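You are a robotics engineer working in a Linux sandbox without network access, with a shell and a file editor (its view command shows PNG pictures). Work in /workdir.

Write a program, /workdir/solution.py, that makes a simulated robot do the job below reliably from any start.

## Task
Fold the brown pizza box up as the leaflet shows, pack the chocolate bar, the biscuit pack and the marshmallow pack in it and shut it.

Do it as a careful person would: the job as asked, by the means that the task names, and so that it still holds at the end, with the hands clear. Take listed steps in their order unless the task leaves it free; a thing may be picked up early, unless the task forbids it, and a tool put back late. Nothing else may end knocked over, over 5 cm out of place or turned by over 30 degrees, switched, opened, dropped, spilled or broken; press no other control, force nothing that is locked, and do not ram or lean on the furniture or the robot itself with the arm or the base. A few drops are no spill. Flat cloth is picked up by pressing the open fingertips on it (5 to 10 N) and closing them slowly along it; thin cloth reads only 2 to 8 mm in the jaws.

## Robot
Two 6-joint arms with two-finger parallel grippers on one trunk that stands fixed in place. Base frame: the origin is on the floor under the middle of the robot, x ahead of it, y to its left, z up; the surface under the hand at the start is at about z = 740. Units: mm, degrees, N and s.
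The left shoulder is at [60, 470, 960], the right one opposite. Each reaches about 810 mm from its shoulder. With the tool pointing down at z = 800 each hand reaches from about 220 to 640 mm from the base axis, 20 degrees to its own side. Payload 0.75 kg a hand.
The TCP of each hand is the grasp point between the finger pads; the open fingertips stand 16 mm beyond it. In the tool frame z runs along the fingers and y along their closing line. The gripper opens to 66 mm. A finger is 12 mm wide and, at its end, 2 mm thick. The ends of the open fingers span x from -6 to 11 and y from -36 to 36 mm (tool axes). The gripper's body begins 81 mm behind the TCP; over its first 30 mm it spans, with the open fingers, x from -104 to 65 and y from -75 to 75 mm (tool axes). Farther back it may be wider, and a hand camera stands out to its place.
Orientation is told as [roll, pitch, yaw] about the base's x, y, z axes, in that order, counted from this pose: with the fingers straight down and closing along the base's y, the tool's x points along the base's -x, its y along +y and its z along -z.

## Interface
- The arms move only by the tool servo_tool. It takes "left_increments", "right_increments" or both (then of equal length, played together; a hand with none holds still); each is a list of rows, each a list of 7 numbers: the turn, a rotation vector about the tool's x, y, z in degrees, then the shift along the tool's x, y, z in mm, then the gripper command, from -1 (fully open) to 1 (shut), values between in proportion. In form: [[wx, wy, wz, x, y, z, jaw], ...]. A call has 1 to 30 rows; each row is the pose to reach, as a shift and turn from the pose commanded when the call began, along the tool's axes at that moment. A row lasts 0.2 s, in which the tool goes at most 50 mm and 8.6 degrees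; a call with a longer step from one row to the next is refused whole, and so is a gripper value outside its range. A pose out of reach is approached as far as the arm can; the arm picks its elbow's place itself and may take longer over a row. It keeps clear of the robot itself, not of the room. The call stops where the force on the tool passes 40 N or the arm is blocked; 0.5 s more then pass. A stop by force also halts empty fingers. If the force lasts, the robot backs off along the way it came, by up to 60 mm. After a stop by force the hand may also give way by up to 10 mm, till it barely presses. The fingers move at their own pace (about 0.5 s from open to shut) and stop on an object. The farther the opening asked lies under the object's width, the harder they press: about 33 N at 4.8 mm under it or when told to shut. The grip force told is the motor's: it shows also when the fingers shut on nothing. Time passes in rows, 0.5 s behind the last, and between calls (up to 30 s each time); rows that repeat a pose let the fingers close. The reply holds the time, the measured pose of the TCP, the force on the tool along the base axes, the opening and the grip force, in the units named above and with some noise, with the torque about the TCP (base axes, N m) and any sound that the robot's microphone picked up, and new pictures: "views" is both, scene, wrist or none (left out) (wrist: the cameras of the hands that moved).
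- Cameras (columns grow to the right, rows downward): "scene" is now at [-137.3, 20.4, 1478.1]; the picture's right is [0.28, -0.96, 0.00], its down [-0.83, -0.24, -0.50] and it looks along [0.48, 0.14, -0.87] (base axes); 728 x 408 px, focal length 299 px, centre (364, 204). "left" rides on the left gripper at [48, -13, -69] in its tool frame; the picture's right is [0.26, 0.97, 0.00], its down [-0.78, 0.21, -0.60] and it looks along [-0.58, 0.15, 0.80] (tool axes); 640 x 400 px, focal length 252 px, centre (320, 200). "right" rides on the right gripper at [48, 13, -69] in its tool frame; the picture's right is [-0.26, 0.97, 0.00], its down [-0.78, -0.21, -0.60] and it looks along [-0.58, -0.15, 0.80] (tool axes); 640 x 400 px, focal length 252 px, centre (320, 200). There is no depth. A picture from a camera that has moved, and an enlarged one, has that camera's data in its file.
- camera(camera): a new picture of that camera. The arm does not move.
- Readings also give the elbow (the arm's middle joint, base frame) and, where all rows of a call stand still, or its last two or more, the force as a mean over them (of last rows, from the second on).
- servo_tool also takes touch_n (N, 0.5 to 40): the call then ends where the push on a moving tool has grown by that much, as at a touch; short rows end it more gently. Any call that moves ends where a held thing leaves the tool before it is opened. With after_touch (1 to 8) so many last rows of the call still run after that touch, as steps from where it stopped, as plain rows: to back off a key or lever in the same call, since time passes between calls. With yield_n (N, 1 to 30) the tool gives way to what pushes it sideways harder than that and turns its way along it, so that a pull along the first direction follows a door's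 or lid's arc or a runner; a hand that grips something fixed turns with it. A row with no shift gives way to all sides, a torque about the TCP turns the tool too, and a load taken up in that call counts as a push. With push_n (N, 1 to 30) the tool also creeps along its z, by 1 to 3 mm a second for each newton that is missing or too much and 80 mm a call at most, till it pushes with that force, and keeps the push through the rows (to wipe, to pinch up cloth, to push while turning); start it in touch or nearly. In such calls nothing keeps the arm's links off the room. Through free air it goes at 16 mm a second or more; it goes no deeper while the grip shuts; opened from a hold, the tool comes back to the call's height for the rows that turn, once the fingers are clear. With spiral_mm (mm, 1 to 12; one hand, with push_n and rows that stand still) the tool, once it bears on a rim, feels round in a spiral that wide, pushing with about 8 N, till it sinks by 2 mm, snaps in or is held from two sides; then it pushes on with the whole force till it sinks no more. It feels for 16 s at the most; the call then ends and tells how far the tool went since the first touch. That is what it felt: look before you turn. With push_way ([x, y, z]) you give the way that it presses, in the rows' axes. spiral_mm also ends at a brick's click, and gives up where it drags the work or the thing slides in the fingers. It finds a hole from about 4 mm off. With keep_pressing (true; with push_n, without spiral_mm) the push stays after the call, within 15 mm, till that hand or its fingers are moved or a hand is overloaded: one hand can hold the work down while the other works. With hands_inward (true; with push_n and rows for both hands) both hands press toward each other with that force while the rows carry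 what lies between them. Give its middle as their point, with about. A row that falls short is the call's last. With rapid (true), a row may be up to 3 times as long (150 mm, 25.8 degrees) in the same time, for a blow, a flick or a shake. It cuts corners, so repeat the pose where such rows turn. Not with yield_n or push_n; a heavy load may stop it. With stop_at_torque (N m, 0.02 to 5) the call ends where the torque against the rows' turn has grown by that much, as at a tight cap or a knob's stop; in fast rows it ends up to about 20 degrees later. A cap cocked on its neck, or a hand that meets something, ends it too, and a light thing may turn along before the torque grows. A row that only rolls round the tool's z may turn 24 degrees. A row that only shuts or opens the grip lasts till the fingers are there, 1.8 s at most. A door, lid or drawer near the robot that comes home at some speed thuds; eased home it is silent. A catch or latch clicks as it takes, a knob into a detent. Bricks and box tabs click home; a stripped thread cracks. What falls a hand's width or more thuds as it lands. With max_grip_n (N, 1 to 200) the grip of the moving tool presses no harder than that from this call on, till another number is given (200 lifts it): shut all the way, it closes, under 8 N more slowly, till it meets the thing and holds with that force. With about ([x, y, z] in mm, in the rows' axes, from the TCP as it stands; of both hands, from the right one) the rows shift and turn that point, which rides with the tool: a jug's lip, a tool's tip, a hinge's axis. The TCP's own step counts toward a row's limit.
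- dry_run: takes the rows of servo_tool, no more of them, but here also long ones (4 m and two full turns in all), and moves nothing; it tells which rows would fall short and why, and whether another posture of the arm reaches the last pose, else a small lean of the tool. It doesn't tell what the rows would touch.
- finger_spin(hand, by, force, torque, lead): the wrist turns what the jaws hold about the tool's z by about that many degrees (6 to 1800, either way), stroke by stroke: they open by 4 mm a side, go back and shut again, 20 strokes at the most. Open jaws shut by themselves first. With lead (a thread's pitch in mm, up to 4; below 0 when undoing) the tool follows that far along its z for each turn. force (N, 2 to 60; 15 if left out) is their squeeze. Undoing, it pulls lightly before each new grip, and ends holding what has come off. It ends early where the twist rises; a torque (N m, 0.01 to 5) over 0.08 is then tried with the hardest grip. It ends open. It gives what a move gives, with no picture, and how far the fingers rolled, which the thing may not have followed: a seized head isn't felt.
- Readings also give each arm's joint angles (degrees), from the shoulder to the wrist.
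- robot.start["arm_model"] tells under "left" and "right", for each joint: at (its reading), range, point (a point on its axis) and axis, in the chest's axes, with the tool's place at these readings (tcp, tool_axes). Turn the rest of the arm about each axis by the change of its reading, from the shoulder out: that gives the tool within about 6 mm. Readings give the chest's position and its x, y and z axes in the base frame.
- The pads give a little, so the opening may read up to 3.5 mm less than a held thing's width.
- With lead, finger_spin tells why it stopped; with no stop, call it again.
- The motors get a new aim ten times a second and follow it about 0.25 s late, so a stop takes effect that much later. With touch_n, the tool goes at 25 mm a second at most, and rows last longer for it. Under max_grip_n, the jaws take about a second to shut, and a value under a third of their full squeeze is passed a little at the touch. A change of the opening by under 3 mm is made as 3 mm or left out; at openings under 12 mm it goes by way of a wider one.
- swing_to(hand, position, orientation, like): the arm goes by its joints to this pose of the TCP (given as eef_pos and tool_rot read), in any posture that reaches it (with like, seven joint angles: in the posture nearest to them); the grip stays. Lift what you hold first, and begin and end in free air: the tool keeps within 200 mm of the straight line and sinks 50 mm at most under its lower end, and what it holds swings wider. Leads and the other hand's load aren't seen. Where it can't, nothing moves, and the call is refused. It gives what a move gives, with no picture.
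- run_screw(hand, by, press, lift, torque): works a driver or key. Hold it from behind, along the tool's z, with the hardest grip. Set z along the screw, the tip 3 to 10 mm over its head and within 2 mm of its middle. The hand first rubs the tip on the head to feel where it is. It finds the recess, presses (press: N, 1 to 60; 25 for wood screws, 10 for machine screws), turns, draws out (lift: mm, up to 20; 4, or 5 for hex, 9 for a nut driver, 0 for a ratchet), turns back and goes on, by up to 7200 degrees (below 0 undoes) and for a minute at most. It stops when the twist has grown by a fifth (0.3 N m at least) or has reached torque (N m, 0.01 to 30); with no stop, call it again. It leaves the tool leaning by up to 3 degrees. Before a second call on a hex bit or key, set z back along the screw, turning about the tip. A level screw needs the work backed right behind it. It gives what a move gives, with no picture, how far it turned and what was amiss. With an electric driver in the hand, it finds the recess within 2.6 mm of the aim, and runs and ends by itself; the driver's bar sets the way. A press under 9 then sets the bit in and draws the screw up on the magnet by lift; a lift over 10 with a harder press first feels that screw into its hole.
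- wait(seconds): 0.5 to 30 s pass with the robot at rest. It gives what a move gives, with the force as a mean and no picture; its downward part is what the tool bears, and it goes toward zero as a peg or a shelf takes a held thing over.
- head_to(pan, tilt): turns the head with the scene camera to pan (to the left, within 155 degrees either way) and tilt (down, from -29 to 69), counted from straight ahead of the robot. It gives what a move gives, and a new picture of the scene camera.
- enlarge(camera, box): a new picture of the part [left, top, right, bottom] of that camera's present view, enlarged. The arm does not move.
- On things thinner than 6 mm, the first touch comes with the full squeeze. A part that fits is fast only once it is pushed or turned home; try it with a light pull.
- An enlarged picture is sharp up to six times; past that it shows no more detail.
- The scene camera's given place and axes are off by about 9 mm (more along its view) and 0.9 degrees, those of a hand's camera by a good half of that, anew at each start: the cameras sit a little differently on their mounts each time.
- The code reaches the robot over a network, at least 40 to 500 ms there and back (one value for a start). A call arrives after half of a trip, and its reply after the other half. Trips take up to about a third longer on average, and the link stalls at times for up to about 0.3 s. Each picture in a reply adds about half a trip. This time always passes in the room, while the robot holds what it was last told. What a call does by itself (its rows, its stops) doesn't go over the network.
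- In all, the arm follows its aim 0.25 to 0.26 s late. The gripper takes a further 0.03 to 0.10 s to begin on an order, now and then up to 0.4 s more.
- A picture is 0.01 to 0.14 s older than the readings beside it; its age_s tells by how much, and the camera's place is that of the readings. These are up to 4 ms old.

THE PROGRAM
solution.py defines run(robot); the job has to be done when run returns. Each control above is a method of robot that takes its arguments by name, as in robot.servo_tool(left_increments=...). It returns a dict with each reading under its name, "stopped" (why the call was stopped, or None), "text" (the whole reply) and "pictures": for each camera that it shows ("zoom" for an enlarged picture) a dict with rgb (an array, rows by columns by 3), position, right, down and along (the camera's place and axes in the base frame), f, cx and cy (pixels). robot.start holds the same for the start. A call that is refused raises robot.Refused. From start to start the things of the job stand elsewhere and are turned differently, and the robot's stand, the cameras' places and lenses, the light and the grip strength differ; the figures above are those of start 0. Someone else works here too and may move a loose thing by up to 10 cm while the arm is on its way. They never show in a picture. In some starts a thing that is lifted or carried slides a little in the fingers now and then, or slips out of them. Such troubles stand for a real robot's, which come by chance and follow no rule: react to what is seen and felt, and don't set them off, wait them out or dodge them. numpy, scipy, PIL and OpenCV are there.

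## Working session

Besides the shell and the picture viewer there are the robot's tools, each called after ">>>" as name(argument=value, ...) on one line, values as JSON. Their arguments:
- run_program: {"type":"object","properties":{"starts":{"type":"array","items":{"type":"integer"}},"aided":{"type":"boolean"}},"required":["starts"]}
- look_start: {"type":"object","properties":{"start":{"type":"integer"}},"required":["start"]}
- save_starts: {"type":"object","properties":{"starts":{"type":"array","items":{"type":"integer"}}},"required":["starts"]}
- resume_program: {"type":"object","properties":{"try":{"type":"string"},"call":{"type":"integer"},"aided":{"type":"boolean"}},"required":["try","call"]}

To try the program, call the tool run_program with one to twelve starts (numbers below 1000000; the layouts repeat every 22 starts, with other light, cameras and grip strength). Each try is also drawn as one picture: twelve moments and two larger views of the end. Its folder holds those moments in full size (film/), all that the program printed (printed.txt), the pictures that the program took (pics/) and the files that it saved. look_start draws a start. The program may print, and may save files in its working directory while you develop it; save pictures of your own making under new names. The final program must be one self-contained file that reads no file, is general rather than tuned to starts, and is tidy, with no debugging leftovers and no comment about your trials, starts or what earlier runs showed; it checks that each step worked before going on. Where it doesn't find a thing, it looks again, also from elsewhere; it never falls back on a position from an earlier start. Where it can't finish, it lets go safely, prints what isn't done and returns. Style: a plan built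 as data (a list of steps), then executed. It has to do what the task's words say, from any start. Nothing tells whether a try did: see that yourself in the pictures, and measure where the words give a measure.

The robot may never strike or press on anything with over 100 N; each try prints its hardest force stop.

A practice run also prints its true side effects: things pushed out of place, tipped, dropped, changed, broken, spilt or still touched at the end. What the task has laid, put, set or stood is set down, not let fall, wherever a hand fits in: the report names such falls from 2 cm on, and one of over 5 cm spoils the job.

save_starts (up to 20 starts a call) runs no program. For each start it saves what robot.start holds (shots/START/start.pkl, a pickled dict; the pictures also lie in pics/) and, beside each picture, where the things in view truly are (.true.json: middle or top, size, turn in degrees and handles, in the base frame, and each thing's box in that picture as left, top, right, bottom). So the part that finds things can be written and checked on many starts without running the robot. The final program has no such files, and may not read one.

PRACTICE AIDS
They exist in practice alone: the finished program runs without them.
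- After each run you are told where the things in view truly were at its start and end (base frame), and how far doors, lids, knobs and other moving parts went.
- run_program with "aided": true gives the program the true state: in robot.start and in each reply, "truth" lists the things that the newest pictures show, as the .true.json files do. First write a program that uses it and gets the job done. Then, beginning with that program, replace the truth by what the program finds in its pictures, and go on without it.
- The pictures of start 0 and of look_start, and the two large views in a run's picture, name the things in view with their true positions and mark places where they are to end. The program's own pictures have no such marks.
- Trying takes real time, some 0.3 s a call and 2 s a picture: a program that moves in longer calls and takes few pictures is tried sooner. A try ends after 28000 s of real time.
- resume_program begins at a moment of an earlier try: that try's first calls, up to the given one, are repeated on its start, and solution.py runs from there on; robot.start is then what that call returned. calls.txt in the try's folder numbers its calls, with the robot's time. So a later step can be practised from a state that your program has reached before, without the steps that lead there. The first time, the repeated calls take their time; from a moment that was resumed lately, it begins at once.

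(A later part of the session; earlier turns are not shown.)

```bash
cd /workdir; cat build.py; cat dev/all.py; cat dev/sub.py; cat S; ls dev; ls runs | tail -20
```

```text
"""python3 build.py EXPERIMENT.py [RUNDIR K]   |   python3 build.py final"""
import sys,glob,base64,pickle,re,py_compile
parts=[open(f).read() for f in sorted(glob.glob('/workdir/src/[a-f]_*.py'))]
if sys.argv[1]=='final':
    t=''.join(parts)+open('/workdir/src/g_plan.py').read()
    t=''.join(l for l in t.splitlines(True) if not l.rstrip().endswith('# DEV'))
else:
    res=None
    if len(sys.argv)>2:
        d=glob.glob(f'/workdir/runs/{sys.argv[2]}*')[0]; k=-1 if sys.argv[3][0]=='s' else int(sys.argv[3]); raw=open(f'{d}/ck{k:02d}.pkl' if k>=0 else f'{d}/{sys.argv[3]}.pkl','rb').read()
        D=pickle.loads(raw); D['n']=int(sys.argv[4]) if len(sys.argv)>4 else D['n']; res=(k,base64.b64encode(pickle.dumps(D)).decode()); print('resume',d.split('/')[-1],'call',D['n'])
    t=''.join(parts)+open('/workdir/src/g_plan.py').read()+'\n'+open('/workdir/dev/hooks.py').read()+f'RESUME = {res!r}\n'+open(sys.argv[1]).read()+'\n'+open('/workdir/dev/run.py').read()
open('/workdir/solution.py','w').write(t); py_compile.compile('/workdir/solution.py',doraise=True)

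def sub(f,a,b,n=1):
    f=f if '/' in f else __import__('glob').glob(f'/workdir/src/{f}_*.py')[0]
    t=open(f).read(); assert t.count(a)>=1,(f,a); open(f,'w').write(t.replace(a,b) if n==0 else t.replace(a,b,n))
def cut(f,a,b,new):
    """replace from the start of a up to (not including) b"""
    f=f if '/' in f else __import__('glob').glob(f'/workdir/src/{f}_*.py')[0]
    t=open(f).read(); i=t.index(a); j=t.index(b,i+1) if b else len(t); open(f,'w').write(t[:i]+new+t[j:])
#!/bin/bash
# short log: S RUNDIRPREFIX [regex] [cols]
for d in /workdir/runs/$1*; do echo "# ${d##*/}"; cat $d/log.txt | grep -E "${2:-TROUBLE|STOP|GAVE|END|gauge|sought|poor|heard}" | sed 's/  */ /g; s/\[ /[/g' | cut -c1-${3:-170}; done
all.py
body.py
cal1.py
cal2.py
cal3.py
e1.py
e10.py
e11.py
e12.py
e13.py
e14.py
e15.py
e2.py
e3.py
e4.py
e5.py
e6.py
e7.py
e8.py
e9.py
fake.py
fake2.py
hooks.py
ident.py
kin.py
lib0.py
lib1.py
m.py
model.py
mont.py
off.py
pry.py
run.py
sub.py
t.py
t1.py
vis0.py
x1.py
x2.py
x3.py
x4.py
x5.py
x6.py
x7.py
x8.py
x9.py
069_start10
069_start15
069_start19
069_start4
069_start7
070_start15
070_start4
070_start7
071_start112
071_start15
071_start21
071_start29
071_start34
071_start39
072_start44
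072_start51
072_start59
072_start63
072_start68
072_start79
```

```bash
cd /workdir && for s in 44 51 59 63 68; do echo "== $s"; ./S 072_start$s 'packed|dragged \[|grasp|: ' 170 | tail -30; done
```

```text
== 44
# 072_start44
22 dragged [1.9 -4. 5.3] [-1 3 9] [-10 -1 16] [-5.6 -8.2 2. ] [5.5 3.2 3.8]
24 dragged [-2.3 -1.8 0.9] [2 4 11] [-9 -2 16] [-7.4 -10.3 2.3] [4. 3.6 3.7]
176 dragged [4.2 -0.5 1.2] [-5 2 13] [-9 -4 18] [3. -2.3 2.7] [7. 2.9 3.3]
267 STOP stopped in row 30 (left hand): the held thing left the tool; the commanded pose is now the measured one
277 TEXT ['heard: click, click']
432 grasp (35, 0, -1) 0.98
444 packed [-41. 9. 10.] -90.0 0
445 grasp (25, 0, -1) 0.7
457 packed [-11.1 5.8 13. ] -89.0 0
458 grasp (20, 0, 1) 0.69
470 packed [43.9 6.8 13. ] 90.0 0
509 TROUBLE perform shut <run_path>.Failed: the lid does not stay shut
== 51
# 072_start51
22 dragged [-13.1 4.4 1.5] [7 -2 11] [6 -1 10] [-1.2 -7.8 2.4] [-0. 9.6 3.8]
24 dragged [-4.2 0.7 0.7] [4 0 11] [5 -3 10] [-2.1 -9.4 2.5] [-0.2 10.6 3.7]
179 TROUBLE perform stand_side stand take <run_path>.Failed: the left side could not be lifted
195 dragged [6.2 -3.4 1.5] [-5 5 13] [-10 -3 20] [2.1 -4.4 2.7] [9. 1.2 3.8]
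197 dragged [-0.1 -1. -0. ] [-5 6 16] [-12 -2 20] [1.6 -4.7 2.8] [8. 0.6 3.9]
291 dragged [6.3 1.6 0.4] [-7 5 13] [-9 -2 14] [5.3 -0.1 2.5] [5.4 3.3 3.7]
293 dragged [1.7 1.4 -0.2] [-5 1 12] [-8 -3 15] [6.7 1. 2.4] [5.7 4.3 3.5]
360 TEXT ['heard: click, click']
362 TEXT ['left hand out of reach, approached as far as the arm can: row 1 (row 1: the arm would meet the other arm; short by 4.0 mm and 0.0 degrees)']
362 TROUBLE perform roll_inner lock_tabs move <run_path>.Stopped: a move ended early: left hand out of reach, approached as far as the arm can: row 1 (row 1: the arm woul
365 TEXT ['right hand out of reach, approached as far as the arm can: row 4 (row 4: the arm would meet the other arm; short by 19.0 mm and 3.0 degrees)']
367 TEXT ['right hand out of reach, approached as far as the arm can: row 2 (row 2: the arm would meet the other arm; short by 9.0 mm and 3.0 degrees)']
367 TROUBLE perform roll_inner hold go_over move <run_path>.Stopped: a move ended early: right hand out of reach, approached as far as the arm can: row 2 (row 2: the arm 
484 dragged [-1.1 -2.5 2.1] [0 0 6] [-10 -1 19] [-4.1 -2.8 2.1] [5.7 1.6 3. ]
486 dragged [-1.6 -2.5 1.2] [2 0 7] [-12 -2 17] [-5.1 -5.6 2.1] [7.7 1.5 3. ]
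573 grasp (25, 0, 1) 1.22
585 packed [-43. 1.8 10. ] 90.0 0
586 grasp (30, 180, -1) 0.7
597 packed [-9.9 6.2 13. ] 90.0 0
598 grasp (20, 180, 1) 0.69
609 packed [38.1 3.3 13. ] 90.0 0
== 59
# 072_start59
20 dragged [-7.8 8.8 -4.3] [5 -5 10] [6 -5 12] [1.5 -2.8 2. ] [-3.6 12.5 2.8]
22 dragged [-2.1 1.2 -1.8] [-2 0 10] [3 -3 9] [2.4 -3.8 1.9] [-2. 11.6 2.6]
24 dragged [-1.8 1.2 -1.6] [-1 1 11] [4 -1 8] [2.2 -3.6 2.2] [-2.8 11. 2.7]
26 dragged [-1.8 1.2 -1.4] [-3 2 12] [3 -3 9] [2.3 -3.1 2.2] [-3.1 11.1 2.7]
212 TROUBLE perform stand_side stand take <run_path>.Failed: the left side could not be lifted
287 STOP stopped in row 15 (right hand): the held thing left the tool; the commanded pose is now the measured one
341 dragged [8.6 -2.3 0.5] [-6 5 14] [-11 -1 16] [6.4 -1.3 2.4] [7.6 -0.3 2.8]
343 dragged [1. -0.6 -0.2] [-6 3 11] [-9 -2 18] [6.3 -0.7 2.4] [7.5 -0.8 3. ]
442 TEXT ['heard: click, click']
528 STOP stopped in row 15 (right hand): the held thing left the tool; the commanded pose is now the measured one
572 dragged [0.7 -2.3 2. ] [-2 3 14] [-7 -4 16] [0.8 -5.4 2.4] [5.6 1.7 2. ]
574 dragged [-0.8 -1.5 0.9] [4 -1 13] [-8 -1 18] [-0.3 -7.1 2.4] [6.7 1.3 2. ]
625 grasp (35, 180, -1) 0.98
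636 packed [-41.9 3.7 10. ] -90.0 0
637 grasp (30, 180, -1) 0.7
648 packed [-7. 4. 13.] 90.0 0
649 grasp (0, 0, 1) 2.23
655 grasp (15, 180, -1) 0.91
667 packed [45. 1. 13.] -89.0 0
== 63
# 072_start63
23 dragged [-6.4 -15.6 11.1] [4 2 13] [-8 -1 18] [-8. -12.5 2.4] [10.2 -3.5 3.4]
25 dragged [-7.6 -6.2 3.1] [1 6 11] [-12 -2 20] [-13.3 -17.5 2.3] [8.8 -3.8 3.7]
27 dragged [-5.8 -3.2 1.4] [5 3 10] [-10 0 20] [-16.8 -18.6 2.2] [7.9 -4.2 3.5]
29 dragged [-5.2 -3. 1.2] [5 4 11] [-2 0 17] [-18.3 -18.5 1.8] [7.1 -5. 3.5]
31 dragged [-5.1 -3. 1.2] [4 4 11] [2 2 15] [-19.5 -19.3 1.9] [6.7 -5.9 3.4]
54 STOP stopped in row 5 (right hand): the held thing left the tool; the commanded pose is now the measured one
57 TROUBLE perform stand_side stand bend <run_path>.Failed: the right side has slipped from the fingers
71 dragged [-9.5 -8. -0.6] [2 1 10] [5 4 10] [-6.8 -10.9 2.4] [2. -0.5 3.2]
73 dragged [-4.6 -3.1 -0.1] [3 2 10] [5 3 9] [-10.5 -13.8 2.4] [1.4 -0.7 3.2]
155 STOP stopped in row 4 (right hand): the held thing left the tool; the commanded pose is now the measured one
157 TROUBLE perform stand_side stand bend <run_path>.Failed: the left side has slipped from the fingers
173 dragged [11.9 0.7 -0.6] [-5 2 11] [-8 -3 17] [7.2 1.1 1.8] [6.3 1.8 3.2]
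175 dragged [2.1 0.8 -0.4] [-5 1 11] [-8 -2 17] [8.2 2.3 1.9] [6.1 2.5 3.6]
205 TROUBLE perform stand_side stand <run_path>.Failed: the left side does not stay upright
337 TEXT ['heard: click, click']
465 dragged [6.8 2.5 0.2] [-1 0 12] [-9 -4 18] [6.3 0.5 2.2] [4.9 4.2 2.4]
467 dragged [2.1 1.6 -0.4] [-3 0 12] [-9 -5 20] [7.9 1.7 2.2] [4.2 5.4 2.4]
519 grasp (35, 180, -1) 0.97
530 packed [-39.9 2.4 10. ] -90.0 0
531 grasp (30, 0, -1) 0.7
543 packed [-8.9 2.3 13. ] -89.0 0
544 grasp (20, 180, 1) 0.69
555 packed [45.1 3.4 13. ] -90.0 0
== 68
# 072_start68
22 dragged [-9.3 -13.1 6.8] [4 5 14] [-10 0 20] [-12.7 -15.8 1.2] [9.6 -3.8 2.9]
24 dragged [-9. -6. 2.6] [4 6 14] [-8 1 19] [-20.4 -20.7 1.5] [9.3 -5.2 2.7]
26 dragged [-7.7 -4.8 2. ] [4 6 13] [-7 2 18] [-21.7 -22.2 1.5] [8.9 -7. 2.4]
28 dragged [-6.3 -3.1 1.5] [4 5 13] [-3 1 19] [-20.9 -21.1 1.3] [8.3 -8.4 2.5]
30 dragged [-5.7 -2.6 1.2] [4 5 12] [-2 3 18] [-21.1 -20.1 1.3] [7.5 -9.3 2.4]
142 STOP stopped in row 5 (right hand): the held thing left the tool; the commanded pose is now the measured one
144 TROUBLE perform stand_side stand bend <run_path>.Failed: the left side has slipped from the fingers
160 dragged [10.2 2.2 -0. ] [-4 4 17] [-10 -4 18] [6.8 1. 1.5] [4. 1.4 2. ]
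162 dragged [1.7 0.9 -0.3] [-7 1 13] [-11 -5 18] [8.4 1.5 1.1] [3.9 2. 2.3]
290 TEXT ['heard: click, click']
383 dragged [5.2 1.5 0.1] [-4 2 11] [-6 -1 5] [4.7 -0.1 1.3] [0.6 3.8 1.2]
385 dragged [2.3 1.3 -0.3] [-2 0 11] [-4 -2 4] [6.6 1. 1.1] [0.6 3.7 1.2]
437 grasp (35, 0, -1) 0.97
449 packed [-40.9 3.1 10. ] -91.0 0
450 grasp (30, 0, -1) 0.7
462 packed [-8.9 2.3 13. ] -90.0 0
463 grasp (20, 180, 1) 0.7
474 packed [45. 0.4 13. ] 91.0 0
```

```bash
cd /workdir && cat dev/hooks.py dev/run.py dev/pry.py; for s in 44 63; do ./S 072_start$s '.' 200 | tail -62 | cut -c1-200; done | head -130
```

```text
import pickle, traceback, base64
np.set_printoptions(precision=1, suppress=True, linewidth=220)
SHORT = {'front wall': 'front', 'wall top': 'rim', 'inner wall': 'inner', 'back wall': 'back', 'right lid wing': 'right wing', 'left lid wing': 'left wing', 'lid flap': 'flap', 'front flap': 'flap', 'tuck flap': 'flap'}
def abbr(k): return ''.join(w[0] for w in k.split()) if ' ' in k else k
class Dev:
    def __init__(s): s.n = 0; s.things = {}; s.f = open('log.txt', 'w'); s.fake = s.torque = False; s.reply = None
    def called(s, r):
        s.n += 1; t = r.get('truth')
        for x in (t['things'] if isinstance(t, dict) else t) if t else []:
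            k = x['name'].replace('brown pizza box ', ''); s.things[SHORT.get(k, k)] = x
        heard = [l[:200] for l in r.get('text', '').split('\n') if l.strip() and not re.match(r'(time_s|left_|right_|chest|head pan|(left|right) joints allow|stopped)', l)] if 'left_eef_pos' in r else []
        if heard: s.log('   TEXT', heard)
        if r.get('stopped'): s.log('   STOP', r['stopped'][:120])
    def log(s, *a): print(s.n, *a, file=s.f); s.f.flush()
    def true(s, k): return s.things['brown pizza box']['tilt'] if k == 'floor' and s.things else s.things[k]['now'] if k in s.things else np.nan
    def state(s, job, tag=''):
        e = job.eye; b = s.things.get('brown pizza box')
        s.log(tag, 'box', e.x[e.BOX], round(getattr(e, 'share', 0), 2), *([b['centre'], b['yaw'] % 360, b['tilt']] if b else []), ' '.join(f'{abbr(k)} {e.angle(k):.0f}~{e.doubt(k):.0f}/{s.true(k):.0f}' for k in NAMES if (abs(e.angle(k)) > 1 or abs(s.true(k)) > 1) and not abs(e.angle(k) - 90) + abs(s.true(k) - 90) < 3))
    def hand(s, job, h, tag='', *panels):
        o, B = job.eye.box(); p, R = job.arms.pose(h); w = job.arms.width(h); g = job.arms.goal[h]
        s.log(tag, h[0], *[np.int32(np.round(B.T @ (p + R @ [low_corner(B.T @ R), k * w / 2, TIP_Z] - o))) for k in (-1, 1)], 'F', np.int32(B.T @ job.arms.force(h)), *(['T', np.int32(100 * B.T @ job.arms.torque(h))] if s.torque else []), 'w', w, 'g', job.arms.reply[h + '_grasp_force'], *[f'{abbr(k)} {s.true(k):.1f}' for k in panels]); s.save(job, f's{s.n:03d}')
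    def trouble(s, job):
        e = traceback.format_exc(); s.log('TROUBLE', ' '.join(re.findall(r'line \d+, in (\w+)', e)), e.strip().split('\n')[-1][:200]); [s.hand(job, h, 'exc') for h in HANDS]; s.state(job)
    def keep(s, job, camera, picture, options):
        pic = dict(picture, rgb=cv2.imencode('.png', np.asarray(picture['rgb']))[1])
        pickle.dump(dict(camera=camera, picture=pic, reply={k: v for k, v in job.arms.reply.items() if k not in ('pictures', 'truth')}, options=options, things=s.things,
                         eye={a: b for a, b in vars(job.eye).items() if a != 'last'}), open(f'v{s.n:03d}_{camera}.pkl', 'wb'))
    def pack(s, k): t = s.things.get(k); return np.array([*t['centre'][:2], t['yaw']]) if t else None
    def look(s, job, h): job.arms.call('camera', camera=h)
    def draw(s, job):
        if s.fake: return
        view, x, goal, miss = job.eye.last; im = np.uint8(255 * (view.rgb / 255.) ** .7).copy(); pose, fr = job.eye.scene(view, x); im[view.hidden[::2, ::2] > 0, 2] |= 64
        for i, P in OUTLINES:
            Q = np.c_[P, np.full(len(P), 1.5)] @ fr[0][i].T + fr[1][i]
            if ((Q - pose[0]) @ pose[1][:, 2] > 10).all(): cv2.polylines(im, [np.int32(view.project(pose, Q) * 4)], True, (255, 0, 255), 1, cv2.LINE_AA, 2)
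        for u, m in zip(goal, miss): cv2.circle(im, tuple(np.int32(u + .5).tolist()), 1, (255, 255, 0) if abs(m) < 1.5 else (255, 0, 0), -1)
        cv2.imwrite(f'fit{s.n:03d}_{view.camera}.jpg', im[:, :, ::-1])
    def save(s, job, k):
        if s.fake: return
        d = dict(n=s.n, things=s.things, eye={a: b for a, b in vars(job.eye).items() if a != 'last'}, goal={h: vars(g) for h, g in job.arms.goal.items()}, arms={a: getattr(job.arms, a) for a in ('sent', 'q', 'way')},
                 job={a: b for a, b in vars(job).items() if a not in ('eye', 'arms') and not isinstance(b, View)})
        pickle.dump(d, open(f'ck{k:02d}.pkl' if isinstance(k, int) else k + '.pkl', 'wb'))
    def load(s, job, blob):
        d = pickle.loads(base64.b64decode(blob)); s.n = d['n']; s.things = d['things']; vars(job.eye).update(d['eye']); vars(job.arms).update(d['arms']); vars(job).update(d['job'])
        job.arms.goal = {h: Goal(**g) for h, g in d['goal'].items()}
DEV = Dev()
AID = False
def run(robot):
    DEV.fake = robot.fake_box if type(robot).__name__ == 'Fake' else False; DEV.n = -1; DEV.called(robot.start)
    job = Job(robot); first = 0
    if DEV.fake: DEV.things = robot.things
    if RESUME:
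        first = RESUME[0] + 1; DEV.load(job, RESUME[1]); DEV.fake and type(robot).resume(robot, job); job.overview = View('scene', job.arms.call('camera', camera='scene')['pictures']['scene'], job.arms.reply)
    try:
        for k, step in list(enumerate(PLAN))[first:]:
            DEV.step = k; DEV.log('==', k, step[0], 't', job.arms.reply['time_s'])
            if not perform(robot, job, *step): DEV.log('GAVE UP'); break
            DEV.state(job, f'ck{k}'); DEV.save(job, k)
    except Exception:
        DEV.trouble(job); print('EXC', traceback.format_exc().strip().split('\n')[-1][:80])
    DEV.log('END t', job.arms.reply['time_s'])
import sys,glob,re
for d in sorted(glob.glob(f'/workdir/runs/{sys.argv[1]}*')):
    out=[]; last=None
    for l in open(d+'/log.txt'):
        w=l.split()
        if len(w)<3: continue
        if w[1] in('seat','begun','rolled','pinched'):
            name,a,g=w[-2],float(w[-1]),float(w[-3])
            if name!=last: out.append(f'\n  {name}:'); last=name
            out.append({'seat':'','begun':'' if g>2 else 'x','rolled':f'{a:.0f}'+('H' if g>2 else ''),'pinched':f'P{a:.0f}'}[w[1]])
    print(d[-8:],re.sub(' +',' ',' '.join(out).replace('\n',' |')))
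462 gripped l [-120 -387 7] [-78 -396 7] F [5 -1 3] w 43.3 g 6.0
464 above l [71 0 103] [27 0 103] F [5 -6 0] w 43.3 g 6.2
467 down l [65 2 12] [22 2 13] F [4 -6 2] w 43.3 g 6.3
470 packed [43.9 6.8 13. ] 90.0 0
470 ck16 box [416.1 -41.3 179.1] 0.94 [420.0, -40.0, 741.0] 179.0 0 rim 90~1/84 inner 90~1/95 back 26~1/27 lid -2~1/-2 flap 53~0/51 rbe 84~2/85 rw 96~3/98 lbe 86~1/86 lw 104~0/102
470 == 17 shut the lid and tuck its flap in t 1118.3
473 style (50, 1) [26. -1.8]
476 over r [-34 -7 112] [32 -7 111] F [5 4 2] w 65.9 g 0.1 back 90.5 lid 60.8 flap 51.4 rw 97.8 lw 102.1
478 swung box [416.1 -41. 179.4] 0.91 [420.0, -40.0, 741.0] 179.0 0 rim 90~1/84 inner 90~1/95 lid 61~1/61 flap 53~1/51 rbe 85~1/90 rw 96~3/98 lbe 86~1/90 lw 104~0/102
480 above l [1 -74 170] [1 -98 147] F [4 -3 1] w 33.1 g 0.0 back 90.5 lid 60.9 flap 51.4 rw 97.8 lw 102.1
482 taken l [-2 -67 141] [-2 -90 118] F [-2 0 1] w 33.1 g 0.0 back 88.5 lid 66.8 flap 58.5 rw 97.8 lw 102.1
485 backed r [-32 113 35] [34 112 35] F [4 2 0] w 65.9 g 0.0 back 88.5 lid 67.1 flap 58.5 rw 97.8 lw 102.1
485 box [416.2 -41.2 179.2] 0.89 [420.0, -40.0, 741.0] 179.0 0 rim 90~1/84 inner 90~1/95 lid 66~1/67 flap 53~1/58 rbe 85~1/90 rw 96~3/98 lbe 86~1/90 lw 104~0/102
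487 guided [0. 0. 0.] l [-2 -60 126] [-1 -83 102] F [0 -2 0] w 33.1 g 0.6 back 85.7 lid 72.0 flap 83.1 rw 97.8 lw 102.1
487 r [-33 112 36] [33 112 36] F [-1 1 0] w 65.9 g 0.0
489 guided [1.3 -0.3 -2.9] l [-2 -58 115] [-2 -82 91] F [2 -4 1] w 33.1 g 1.3 back 85.6 lid 75.2 flap 91.8 rw 97.6 lw 102.0
489 r [-33 112 36] [33 112 36] F [0 2 0] w 65.9 g 0.0
490 box [416.4 -41.2 179.1] 0.98 [421.0, -40.0, 741.0] 179.0 0 rim 90~1/84 inner 90~1/95 back 87~0/86 lid 75~1/75 flap 94~8/92 rbe 85~1/89 rw 96~3/98 lbe 86~1/89 lw 104~0/102
492 guided [4.1 -0.1 -5.5] l [-1 -58 103] [0 -82 79] F [0 -3 0] w 33.5 g 1.2 back 85.9 lid 76.9 flap 98.5 rw 97.5 lw 101.9
492 r [-33 112 36] [33 112 36] F [0 2 -1] w 65.9 g 0.1
493 box [416.5 -41.3 179.1] 0.98 [421.0, -40.0, 741.0] 179.0 0 rim 90~1/84 inner 90~1/95 back 87~0/86 lid 76~1/77 flap 94~8/98 rbe 85~1/89 rw 96~3/98 lbe 86~1/89 lw 104~0/102
495 guided [4.8 0.6 -5.9] l [0 -57 93] [0 -80 70] F [-2 -4 2] w 32.4 g 2.1 back 86.3 lid 79.6 flap 103.6 rw 97.4 lw 101.8
495 r [-33 112 36] [33 112 36] F [1 5 -1] w 65.9 g 0.0
497 guided [5.8 0.2 -6.6] l [2 -58 83] [2 -81 60] F [0 -4 0] w 32.4 g 1.5 back 86.7 lid 83.1 flap 103.6 rw 97.4 lw 101.8
497 r [-33 112 36] [33 112 36] F [1 3 0] w 65.9 g 0.1
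499 guided [4.6 0.4 -6.2] l [1 -55 79] [1 -78 56] F [3 -7 5] w 32.4 g 1.6 back 86.8 lid 84.0 flap 109.5 rw 97.4 lw 102.0
499 r [-33 112 36] [33 112 36] F [0 4 0] w 65.9 g 0.1
501 rolled l [2 -54 79] [2 -107 58] F [-4 4 0] w 57.7 g 0.9 back 86.8 lid 83.8 flap 91.4 rw 97.4 lw 102.1
503 pressed l [0 -49 77] [-1 -102 53] F [7 -8 17] w 57.7 g 0.8 back 86.8 lid 84.4 flap 91.3 rw 97.3 lw 103.1
506 off l [1 -56 123] [0 -109 100] F [-1 0 -3] w 57.7 g 0.0 back 86.9 lid 85.0 flap 91.3 rw 97.3 lw 108.2
509 box [416.9 -43.6 179.2] 0.95 [421.0, -42.0, 741.0] 179.0 0 rim 90~1/84 inner 90~1/95 back 88~0/87 lid 84~0/85 rbe 85~1/89 rw 96~3/97 lbe 86~1/89 lw 104~0/108
509 TROUBLE perform shut <run_path>.Failed: the lid does not stay shut
509 exc l [134 -396 241] [115 -450 241] F [-3 0 0] w 57.7 g 0.0
509 exc r [106 391 292] [126 328 292] F [-4 -1 0] w 65.9 g 0.1
509 box [416.9 -43.6 179.2] 0.95 [421.0, -42.0, 741.0] 179.0 0 rim 90~1/84 inner 90~1/95 back 88~0/87 lid 84~0/85 flap 60~8/91 rbe 85~1/89 rw 96~3/97 lbe 86~1/89 lw 104~0/108
514 style (62, 1) [87.8 84.3]
516 over r [-36 -8 112] [30 -8 112] F [4 3 0] w 65.9 g 0.1 back 86.9 lid 85.0 flap 91.3 rw 97.3 lw 107.5
518 swung box [416.9 -43.6 179.3] 0.83 [421.0, -42.0, 741.0] 179.0 0 rim 90~1/84 inner 90~1/95 back 88~0/87 lid 66~2/85 flap 76~2/91 rbe 85~1/89 rw 96~3/97 lbe 86~1/89 lw 104~0/105
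520 above l [2 -75 154] [2 -99 131] F [0 0 1] w 33.1 g 0.1 back 86.9 lid 84.9 flap 91.3 rw 97.3 lw 104.6
522 taken l [0 -59 128] [0 -83 105] F [0 0 0] w 33.1 g 0.0 back 86.9 lid 84.9 flap 91.3 rw 97.3 lw 104.6
525 backed r [-33 113 34] [33 114 35] F [3 2 2] w 65.9 g 0.0 back 86.9 lid 84.9 flap 91.3 rw 97.3 lw 104.6
525 box [416.9 -43.7 179.2] 0.99 [421.0, -42.0, 741.0] 179.0 0 rim 90~1/84 inner 90~1/95 back 88~0/87 lid 84~1/85 flap 77~1/91 rbe 85~1/89 rw 96~3/97 lbe 86~1/89 lw 104~0/105
527 guided [0. 0. 0.] l [2 -57 124] [2 -80 100] F [2 -1 0] w 33.1 g 0.0 back 86.9 lid 84.9 flap 91.3 rw 97.3 lw 104.6
527 r [-32 112 35] [34 112 36] F [0 0 0] w 65.9 g 0.0
529 guided [-2.2 -0.9 -1.6] l [0 -54 112] [1 -77 89] F [1 0 0] w 33.1 g 0.1 back 86.9 lid 84.9 flap 91.3 rw 97.3 lw 104.0
529 r [-31 111 36] [35 111 36] F [0 0 0] w 65.9 g 0.1
530 box [416.9 -43.6 179.1] 0.98 [421.0, -42.0, 741.0] 179.0 0 rim 90~1/84 inner 90~1/95 back 88~0/87 lid 84~1/85 flap 97~8/91 rbe 85~1/89 rw 96~3/97 lbe 86~1/89 lw 104~0/104
532 guided [-2.9 -2.7 -2.3] l [0 -54 105] [0 -77 81] F [0 0 2] w 33.1 g 0.1 back 86.9 lid 85.0 flap 91.3 rw 97.3 lw 103.3
532 r [-32 111 36] [34 111 36] F [0 1 0] w 65.9 g 0.1
533 box [416.9 -43.4 179.1] 0.98 [421.0, -42.0, 741.0] 179.0 0 rim 90~1/84 inner 90~1/95 back 88~0/87 lid 84~1/85 flap 97~8/91 rbe 85~1/89 rw 96~3/97 lbe 86~1/89 lw 104~0/103
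535 guided [-2.2 -6.2 -4.9] l [1 -58 91] [1 -81 67] F [0 0 0] w 33.1 g 0.1 back 87.3 lid 89.1 flap 89.7 rw 97.3 lw 102.1
535 r [-32 111 36] [34 111 37] F [0 0 0] w 65.9 g 0.0
537 guided [-3.4 -5. -2.9] l [2 -57 83] [1 -81 60] F [0 -1 0] w 33.1 g 0.1 back 87.5 lid 91.3 flap 88.2 rw 97.3 lw 101.8
537 r [-32 111 37] [34 111 37] F [0 0 -1] w 65.9 g 0.0
539 guided [-4.7 -5.3 -2.4] l [1 -57 76] [0 -81 52] F [3 0 1] w 33.1 g 0.2 back 87.6 lid 93.6 flap 86.2 rw 97.3 lw 101.8
539 r [-32 110 37] [34 111 37] F [0 0 0] w 65.9 g 0.0
541 rolled l [3 -58 70] [3 -112 49] F [0 0 -2] w 57.7 g 0.0 back 87.7 lid 93.7 flap 86.1 rw 97.3 lw 101.8
543 pressed l [1 -58 51] [1 -112 29] F [0 2 0] w 57.7 g 0.0 back 87.7 lid 93.8 flap 86.0 rw 97.3 lw 101.8
546 off l [1 -59 121] [1 -112 100] F [-1 0 -3] w 57.7 g 0.1 back 87.7 lid 94.0 flap 85.8 rw 97.3 lw 101.8
549 box [416.3 -41. 179.5] 0.97 [421.0, -40.0, 741.0] 179.0 0 rim 90~1/84 inner 90~1/95 back 88~0/88 lid 90~0/94 flap 90~3/86 rbe 85~1/90 rw 96~3/97 lbe 86~1/90 lw 104~0/102
549 ck17 box [416.3 -41. 179.5] 0.97 [421.0, -40.0, 741.0] 179.0 0 rim 90~1/84 inner 90~1/95 back 88~0/88 lid 90~0/94 flap 90~3/86 rbe 85~1/90 rw 96~3/97 lbe 86~1/90 lw 104~0/102
549 END t 1250.8
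511 wing r [85 245 28] [83 245 28] F [0 -1 1] w 2.3 g 14.3 rw 97.8 back 1.7 lid -1.4
514 up r [84 73 143] [82 73 143] F [6 9 -3] w 2.3 g 14.4 rw 98.4 back 84.2 lid 0.9
515 left r [90 175 149] [60 178 146] F [0 0 -3] w 30.4 g 0.0 rw 97.7 back 26.2 lid 0.9
518 ck13 box [411.6 -43.4 182.6] 0.78 [413.0, -45.0, 742.0] 182.0 0 rim 90~1/85 inner 90~1/94 back 25~1/26 lid -2~1/-3 flap 53~0/52 rbe 86~2/84 rw 98~1/98 lbe 86~0/86 lw 101~1/91
518 == 14 pack the chocolate bar t 1235.6
519 pack chocolate bar [321.2 265.8 83. ] 0.73 [323. 265. 82.]
519 grasp (35, 180, -1) 0.97
520 near [320.9 266.9 81.9] 0.81 [323. 265. 82.]
521 near [320.4 267. 82.2] 0.77 [323. 265. 82.]
523 gripped l [53 -310 5] [92 -317 4] F [-1 0 1] w 39.9 g 6.6
524 above l [-63 0 109] [-23 0 108] F [6 -6 -1] w 39.9 g 6.7
527 down l [-62 3 8] [-22 3 7] F [4 -5 2] w 39.9 g 6.6
530 packed [-39.9 2.4 10. ] -90.0 0
530 ck14 box [411.7 -43.4 182.7] 0.78 [413.0, -45.0, 741.0] 182.0 0 rim 90~1/85 inner 90~1/94 back 24~1/26 lid -1~1/-3 flap 53~0/52 rbe 86~2/84 rw 98~1/98 lbe 86~0/86 lw 101~1/91
530 == 15 pack the biscuit pack t 1270.5
531 pack biscuit pack [430.2 345.3 132. ] 0.92 [432. 344. -48.]
531 grasp (30, 0, -1) 0.7
532 near [429.2 345.7 132. ] 0.99 [432. 344. -48.]
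533 near [429.2 345.7 132. ] 0.98 [432. 344. -48.]
535 gripped l [-21 -375 8] [-52 -401 9] F [-1 0 2] w 41.0 g 4.8
537 above l [1 2 107] [42 2 107] F [4 -6 0] w 41.0 g 4.7
540 down l [-36 3 16] [5 3 16] F [5 -6 4] w 41.0 g 4.7
543 packed [-8.9 2.3 13. ] -89.0 0
543 ck15 box [417.9 -44.1 182. ] 0.77 [419.0, -46.0, 741.0] 182.0 0 rim 90~1/85 inner 90~1/94 back 24~1/26 lid -1~1/-2 flap 53~0/52 rbe 86~2/84 rw 98~1/98 lbe 86~0/85 lw 101~1/91
543 == 16 pack the marshmallow pack t 1304.9
544 pack marshmallow pack [597.5 241.6 146.2] 0.84 [598. 239. 146.]
544 grasp (20, 180, 1) 0.69
545 near [597.5 241.6 145.1] 0.95 [598. 239. 146.]
546 near [597.7 242. 145.8] 0.81 [598. 239. 146.]
548 gripped l [-174 -263 6] [-200 -298 6] F [4 -1 1] w 43.3 g 3.2
549 above l [70 0 104] [27 0 104] F [4 -7 0] w 43.3 g 3.9
552 down l [65 2 11] [21 2 11] F [3 -5 1] w 43.3 g 4.2
555 packed [45.1 3.4 13. ] -90.0 0
555 ck16 box [417.5 -44. 182. ] 0.79 [419.0, -46.0, 741.0] 182.0 0 rim 90~1/85 inner 90~1/94 back 24~1/26 lid -1~1/-2 flap 53~0/52 rbe 86~2/84 rw 98~1/98 lbe 86~0/85 lw 101~1/91
555 == 17 shut the lid and tuck its flap in t 1336.7
558 style (50, 1) [23.9 -1.4]
561 over r [-35 -6 112] [31 -6 111] F [4 4 0] w 66.1 g 0.0 back 90.5 lid 60.6 flap 51.5 rw 97.6 lw 90.6
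563 swung box [417.7 -44. 182. ] 0.92 [419.0, -46.0, 741.0] 182.0 0 rim 90~1/85 inner 90~1/94 lid 60~1/61 flap 53~1/52 rbe 86~1/84 rw 98~1/98 lbe 86~0/90 lw 101~1/91
565 above l [2 -73 173] [2 -96 150] F [3 -3 0] w 33.1 g 0.1 back 90.5 lid 60.7 flap 51.5 rw 97.6 lw 90.6
567 taken l [-2 -68 139] [-2 -91 115] F [2 -1 0] w 33.1 g 0.0 back 89.2 lid 65.8 flap 61.1 rw 97.5 lw 90.6
570 backed r [-32 111 35] [34 111 35] F [2 2 2] w 66.1 g 0.0 back 89.2 lid 65.9 flap 61.0 rw 97.5 lw 90.6
570 box [417.5 -44.2 181.9] 0.88 [419.0, -46.0, 741.0] 182.0 0 rim 90~1/85 inner 90~1/94 lid 65~1/66 flap 53~1/61 rbe 86~1/90 rw 98~1/98 lbe 86~0/90 lw 101~1/91
572 guided [0. 0. 0.] l [-2 -60 125] [-2 -84 101] F [-1 -1 1] w 33.1 g 0.4 back 87.8 lid 69.2 flap 84.2 rw 97.5 lw 90.6
572 r [-33 111 36] [33 111 36] F [1 3 0] w 66.1 g 0.0
574 guided [2.4 -0.2 -1.8] l [-2 -60 113] [-1 -83 89] F [3 -5 2] w 33.4 g 0.6 back 87.4 lid 75.3 flap 87.6 rw 97.5 lw 90.6
574 r [-33 111 36] [33 111 36] F [2 4 -1] w 66.1 g 0.1
575 box [417.7 -44.1 181.8] 0.97 [419.0, -46.0, 741.0] 182.0 0 rim 90~1/85 inner 90~1/94 back 89~0/87 lid 74~0/75 flap 94~8/88 rbe 86~1/89 rw 98~1/98 lbe 86~0/90 lw 101~1/91
577 guided [3.8 0.8 -2.7] l [-2 -59 105] [-2 -82 81] F [-2 -2 1] w 33.4 g 1.2 back 86.3 lid 80.0 flap 90.8 rw 97.5 lw 90.6
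577 r [-35 112 37] [31 112 37] F [0 4 0] w 66.1 g 0.0
578 box [417.7 -44.1 181.8] 0.97 [419.0, -46.0, 741.0] 182.0 0 rim 90~1/85 inner 90~1/94 back 88~0/86 lid 79~0/80 flap 94~8/91 rbe 86~1/89 rw 98~1/98 lbe 86~0/89 lw 101~1/91
580 guided [6.3 0.2 -4.5] l [0 -59 93] [0 -82 70] F [-1 -4 1] w 33.4 g 1.3 back 86.6 lid 81.6 flap 96.8 rw 97.3 lw 90.6
580 r [-35 112 37] [31 112 37] F [1 3 0] w 66.1 g 0.0
582 guided [7.1 0.9 -4.6] l [0 -59 82] [0 -83 59] F [0 -4 0] w 33.4 g 1.5 back 86.9 lid 84.5 flap 97.2 rw 97.2 lw 90.6
582 r [-35 112 37] [31 112 37] F [0 3 -1] w 66.1 g 0.0
584 guided [6.9 1.7 -3.4] l [0 -59 77] [0 -82 53] F [2 -6 3] w 33.1 g 0.4 back 87.0 lid 86.2 flap 100.6 rw 97.2 lw 90.6
584 r [-35 111 37] [31 111 37] F [0 4 0] w 66.1 g 0.0
586 rolled l [0 -58 73] [0 -112 51] F [-3 4 0] w 58.1 g 0.2 back 87.0 lid 86.2 flap 90.9 rw 97.1 lw 90.6
588 pressed l [0 -59 54] [-1 -113 32] F [0 0 1] w 58.1 g 0.1 back 87.5 lid 92.5 flap 87.2 rw 96.7 lw 90.6
591 off l [-2 -60 122] [-1 -113 100] F [-1 0 -3] w 58.1 g 0.0 back 87.5 lid 92.5 flap 87.2 rw 96.7 lw 90.6
594 box [417.2 -44.5 181.9] 0.93 [418.0, -46.0, 741.0] 182.0 0 rim 90~1/85 inner 90~1/94 back 89~0/88 rbe 86~1/90 rw 98~1/97 lbe 86~0/90 lw 101~1/91
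594 ck17 box [417.2 -44.5 181.9] 0.93 [418.0, -46.0, 741.0] 182.0 0 rim 90~1/85 inner 90~1/94 back 89~0/88 rbe 86~1/90 rw 98~1/97 lbe 86~0/90 lw 101~1/91
594 END t 1404.5
```

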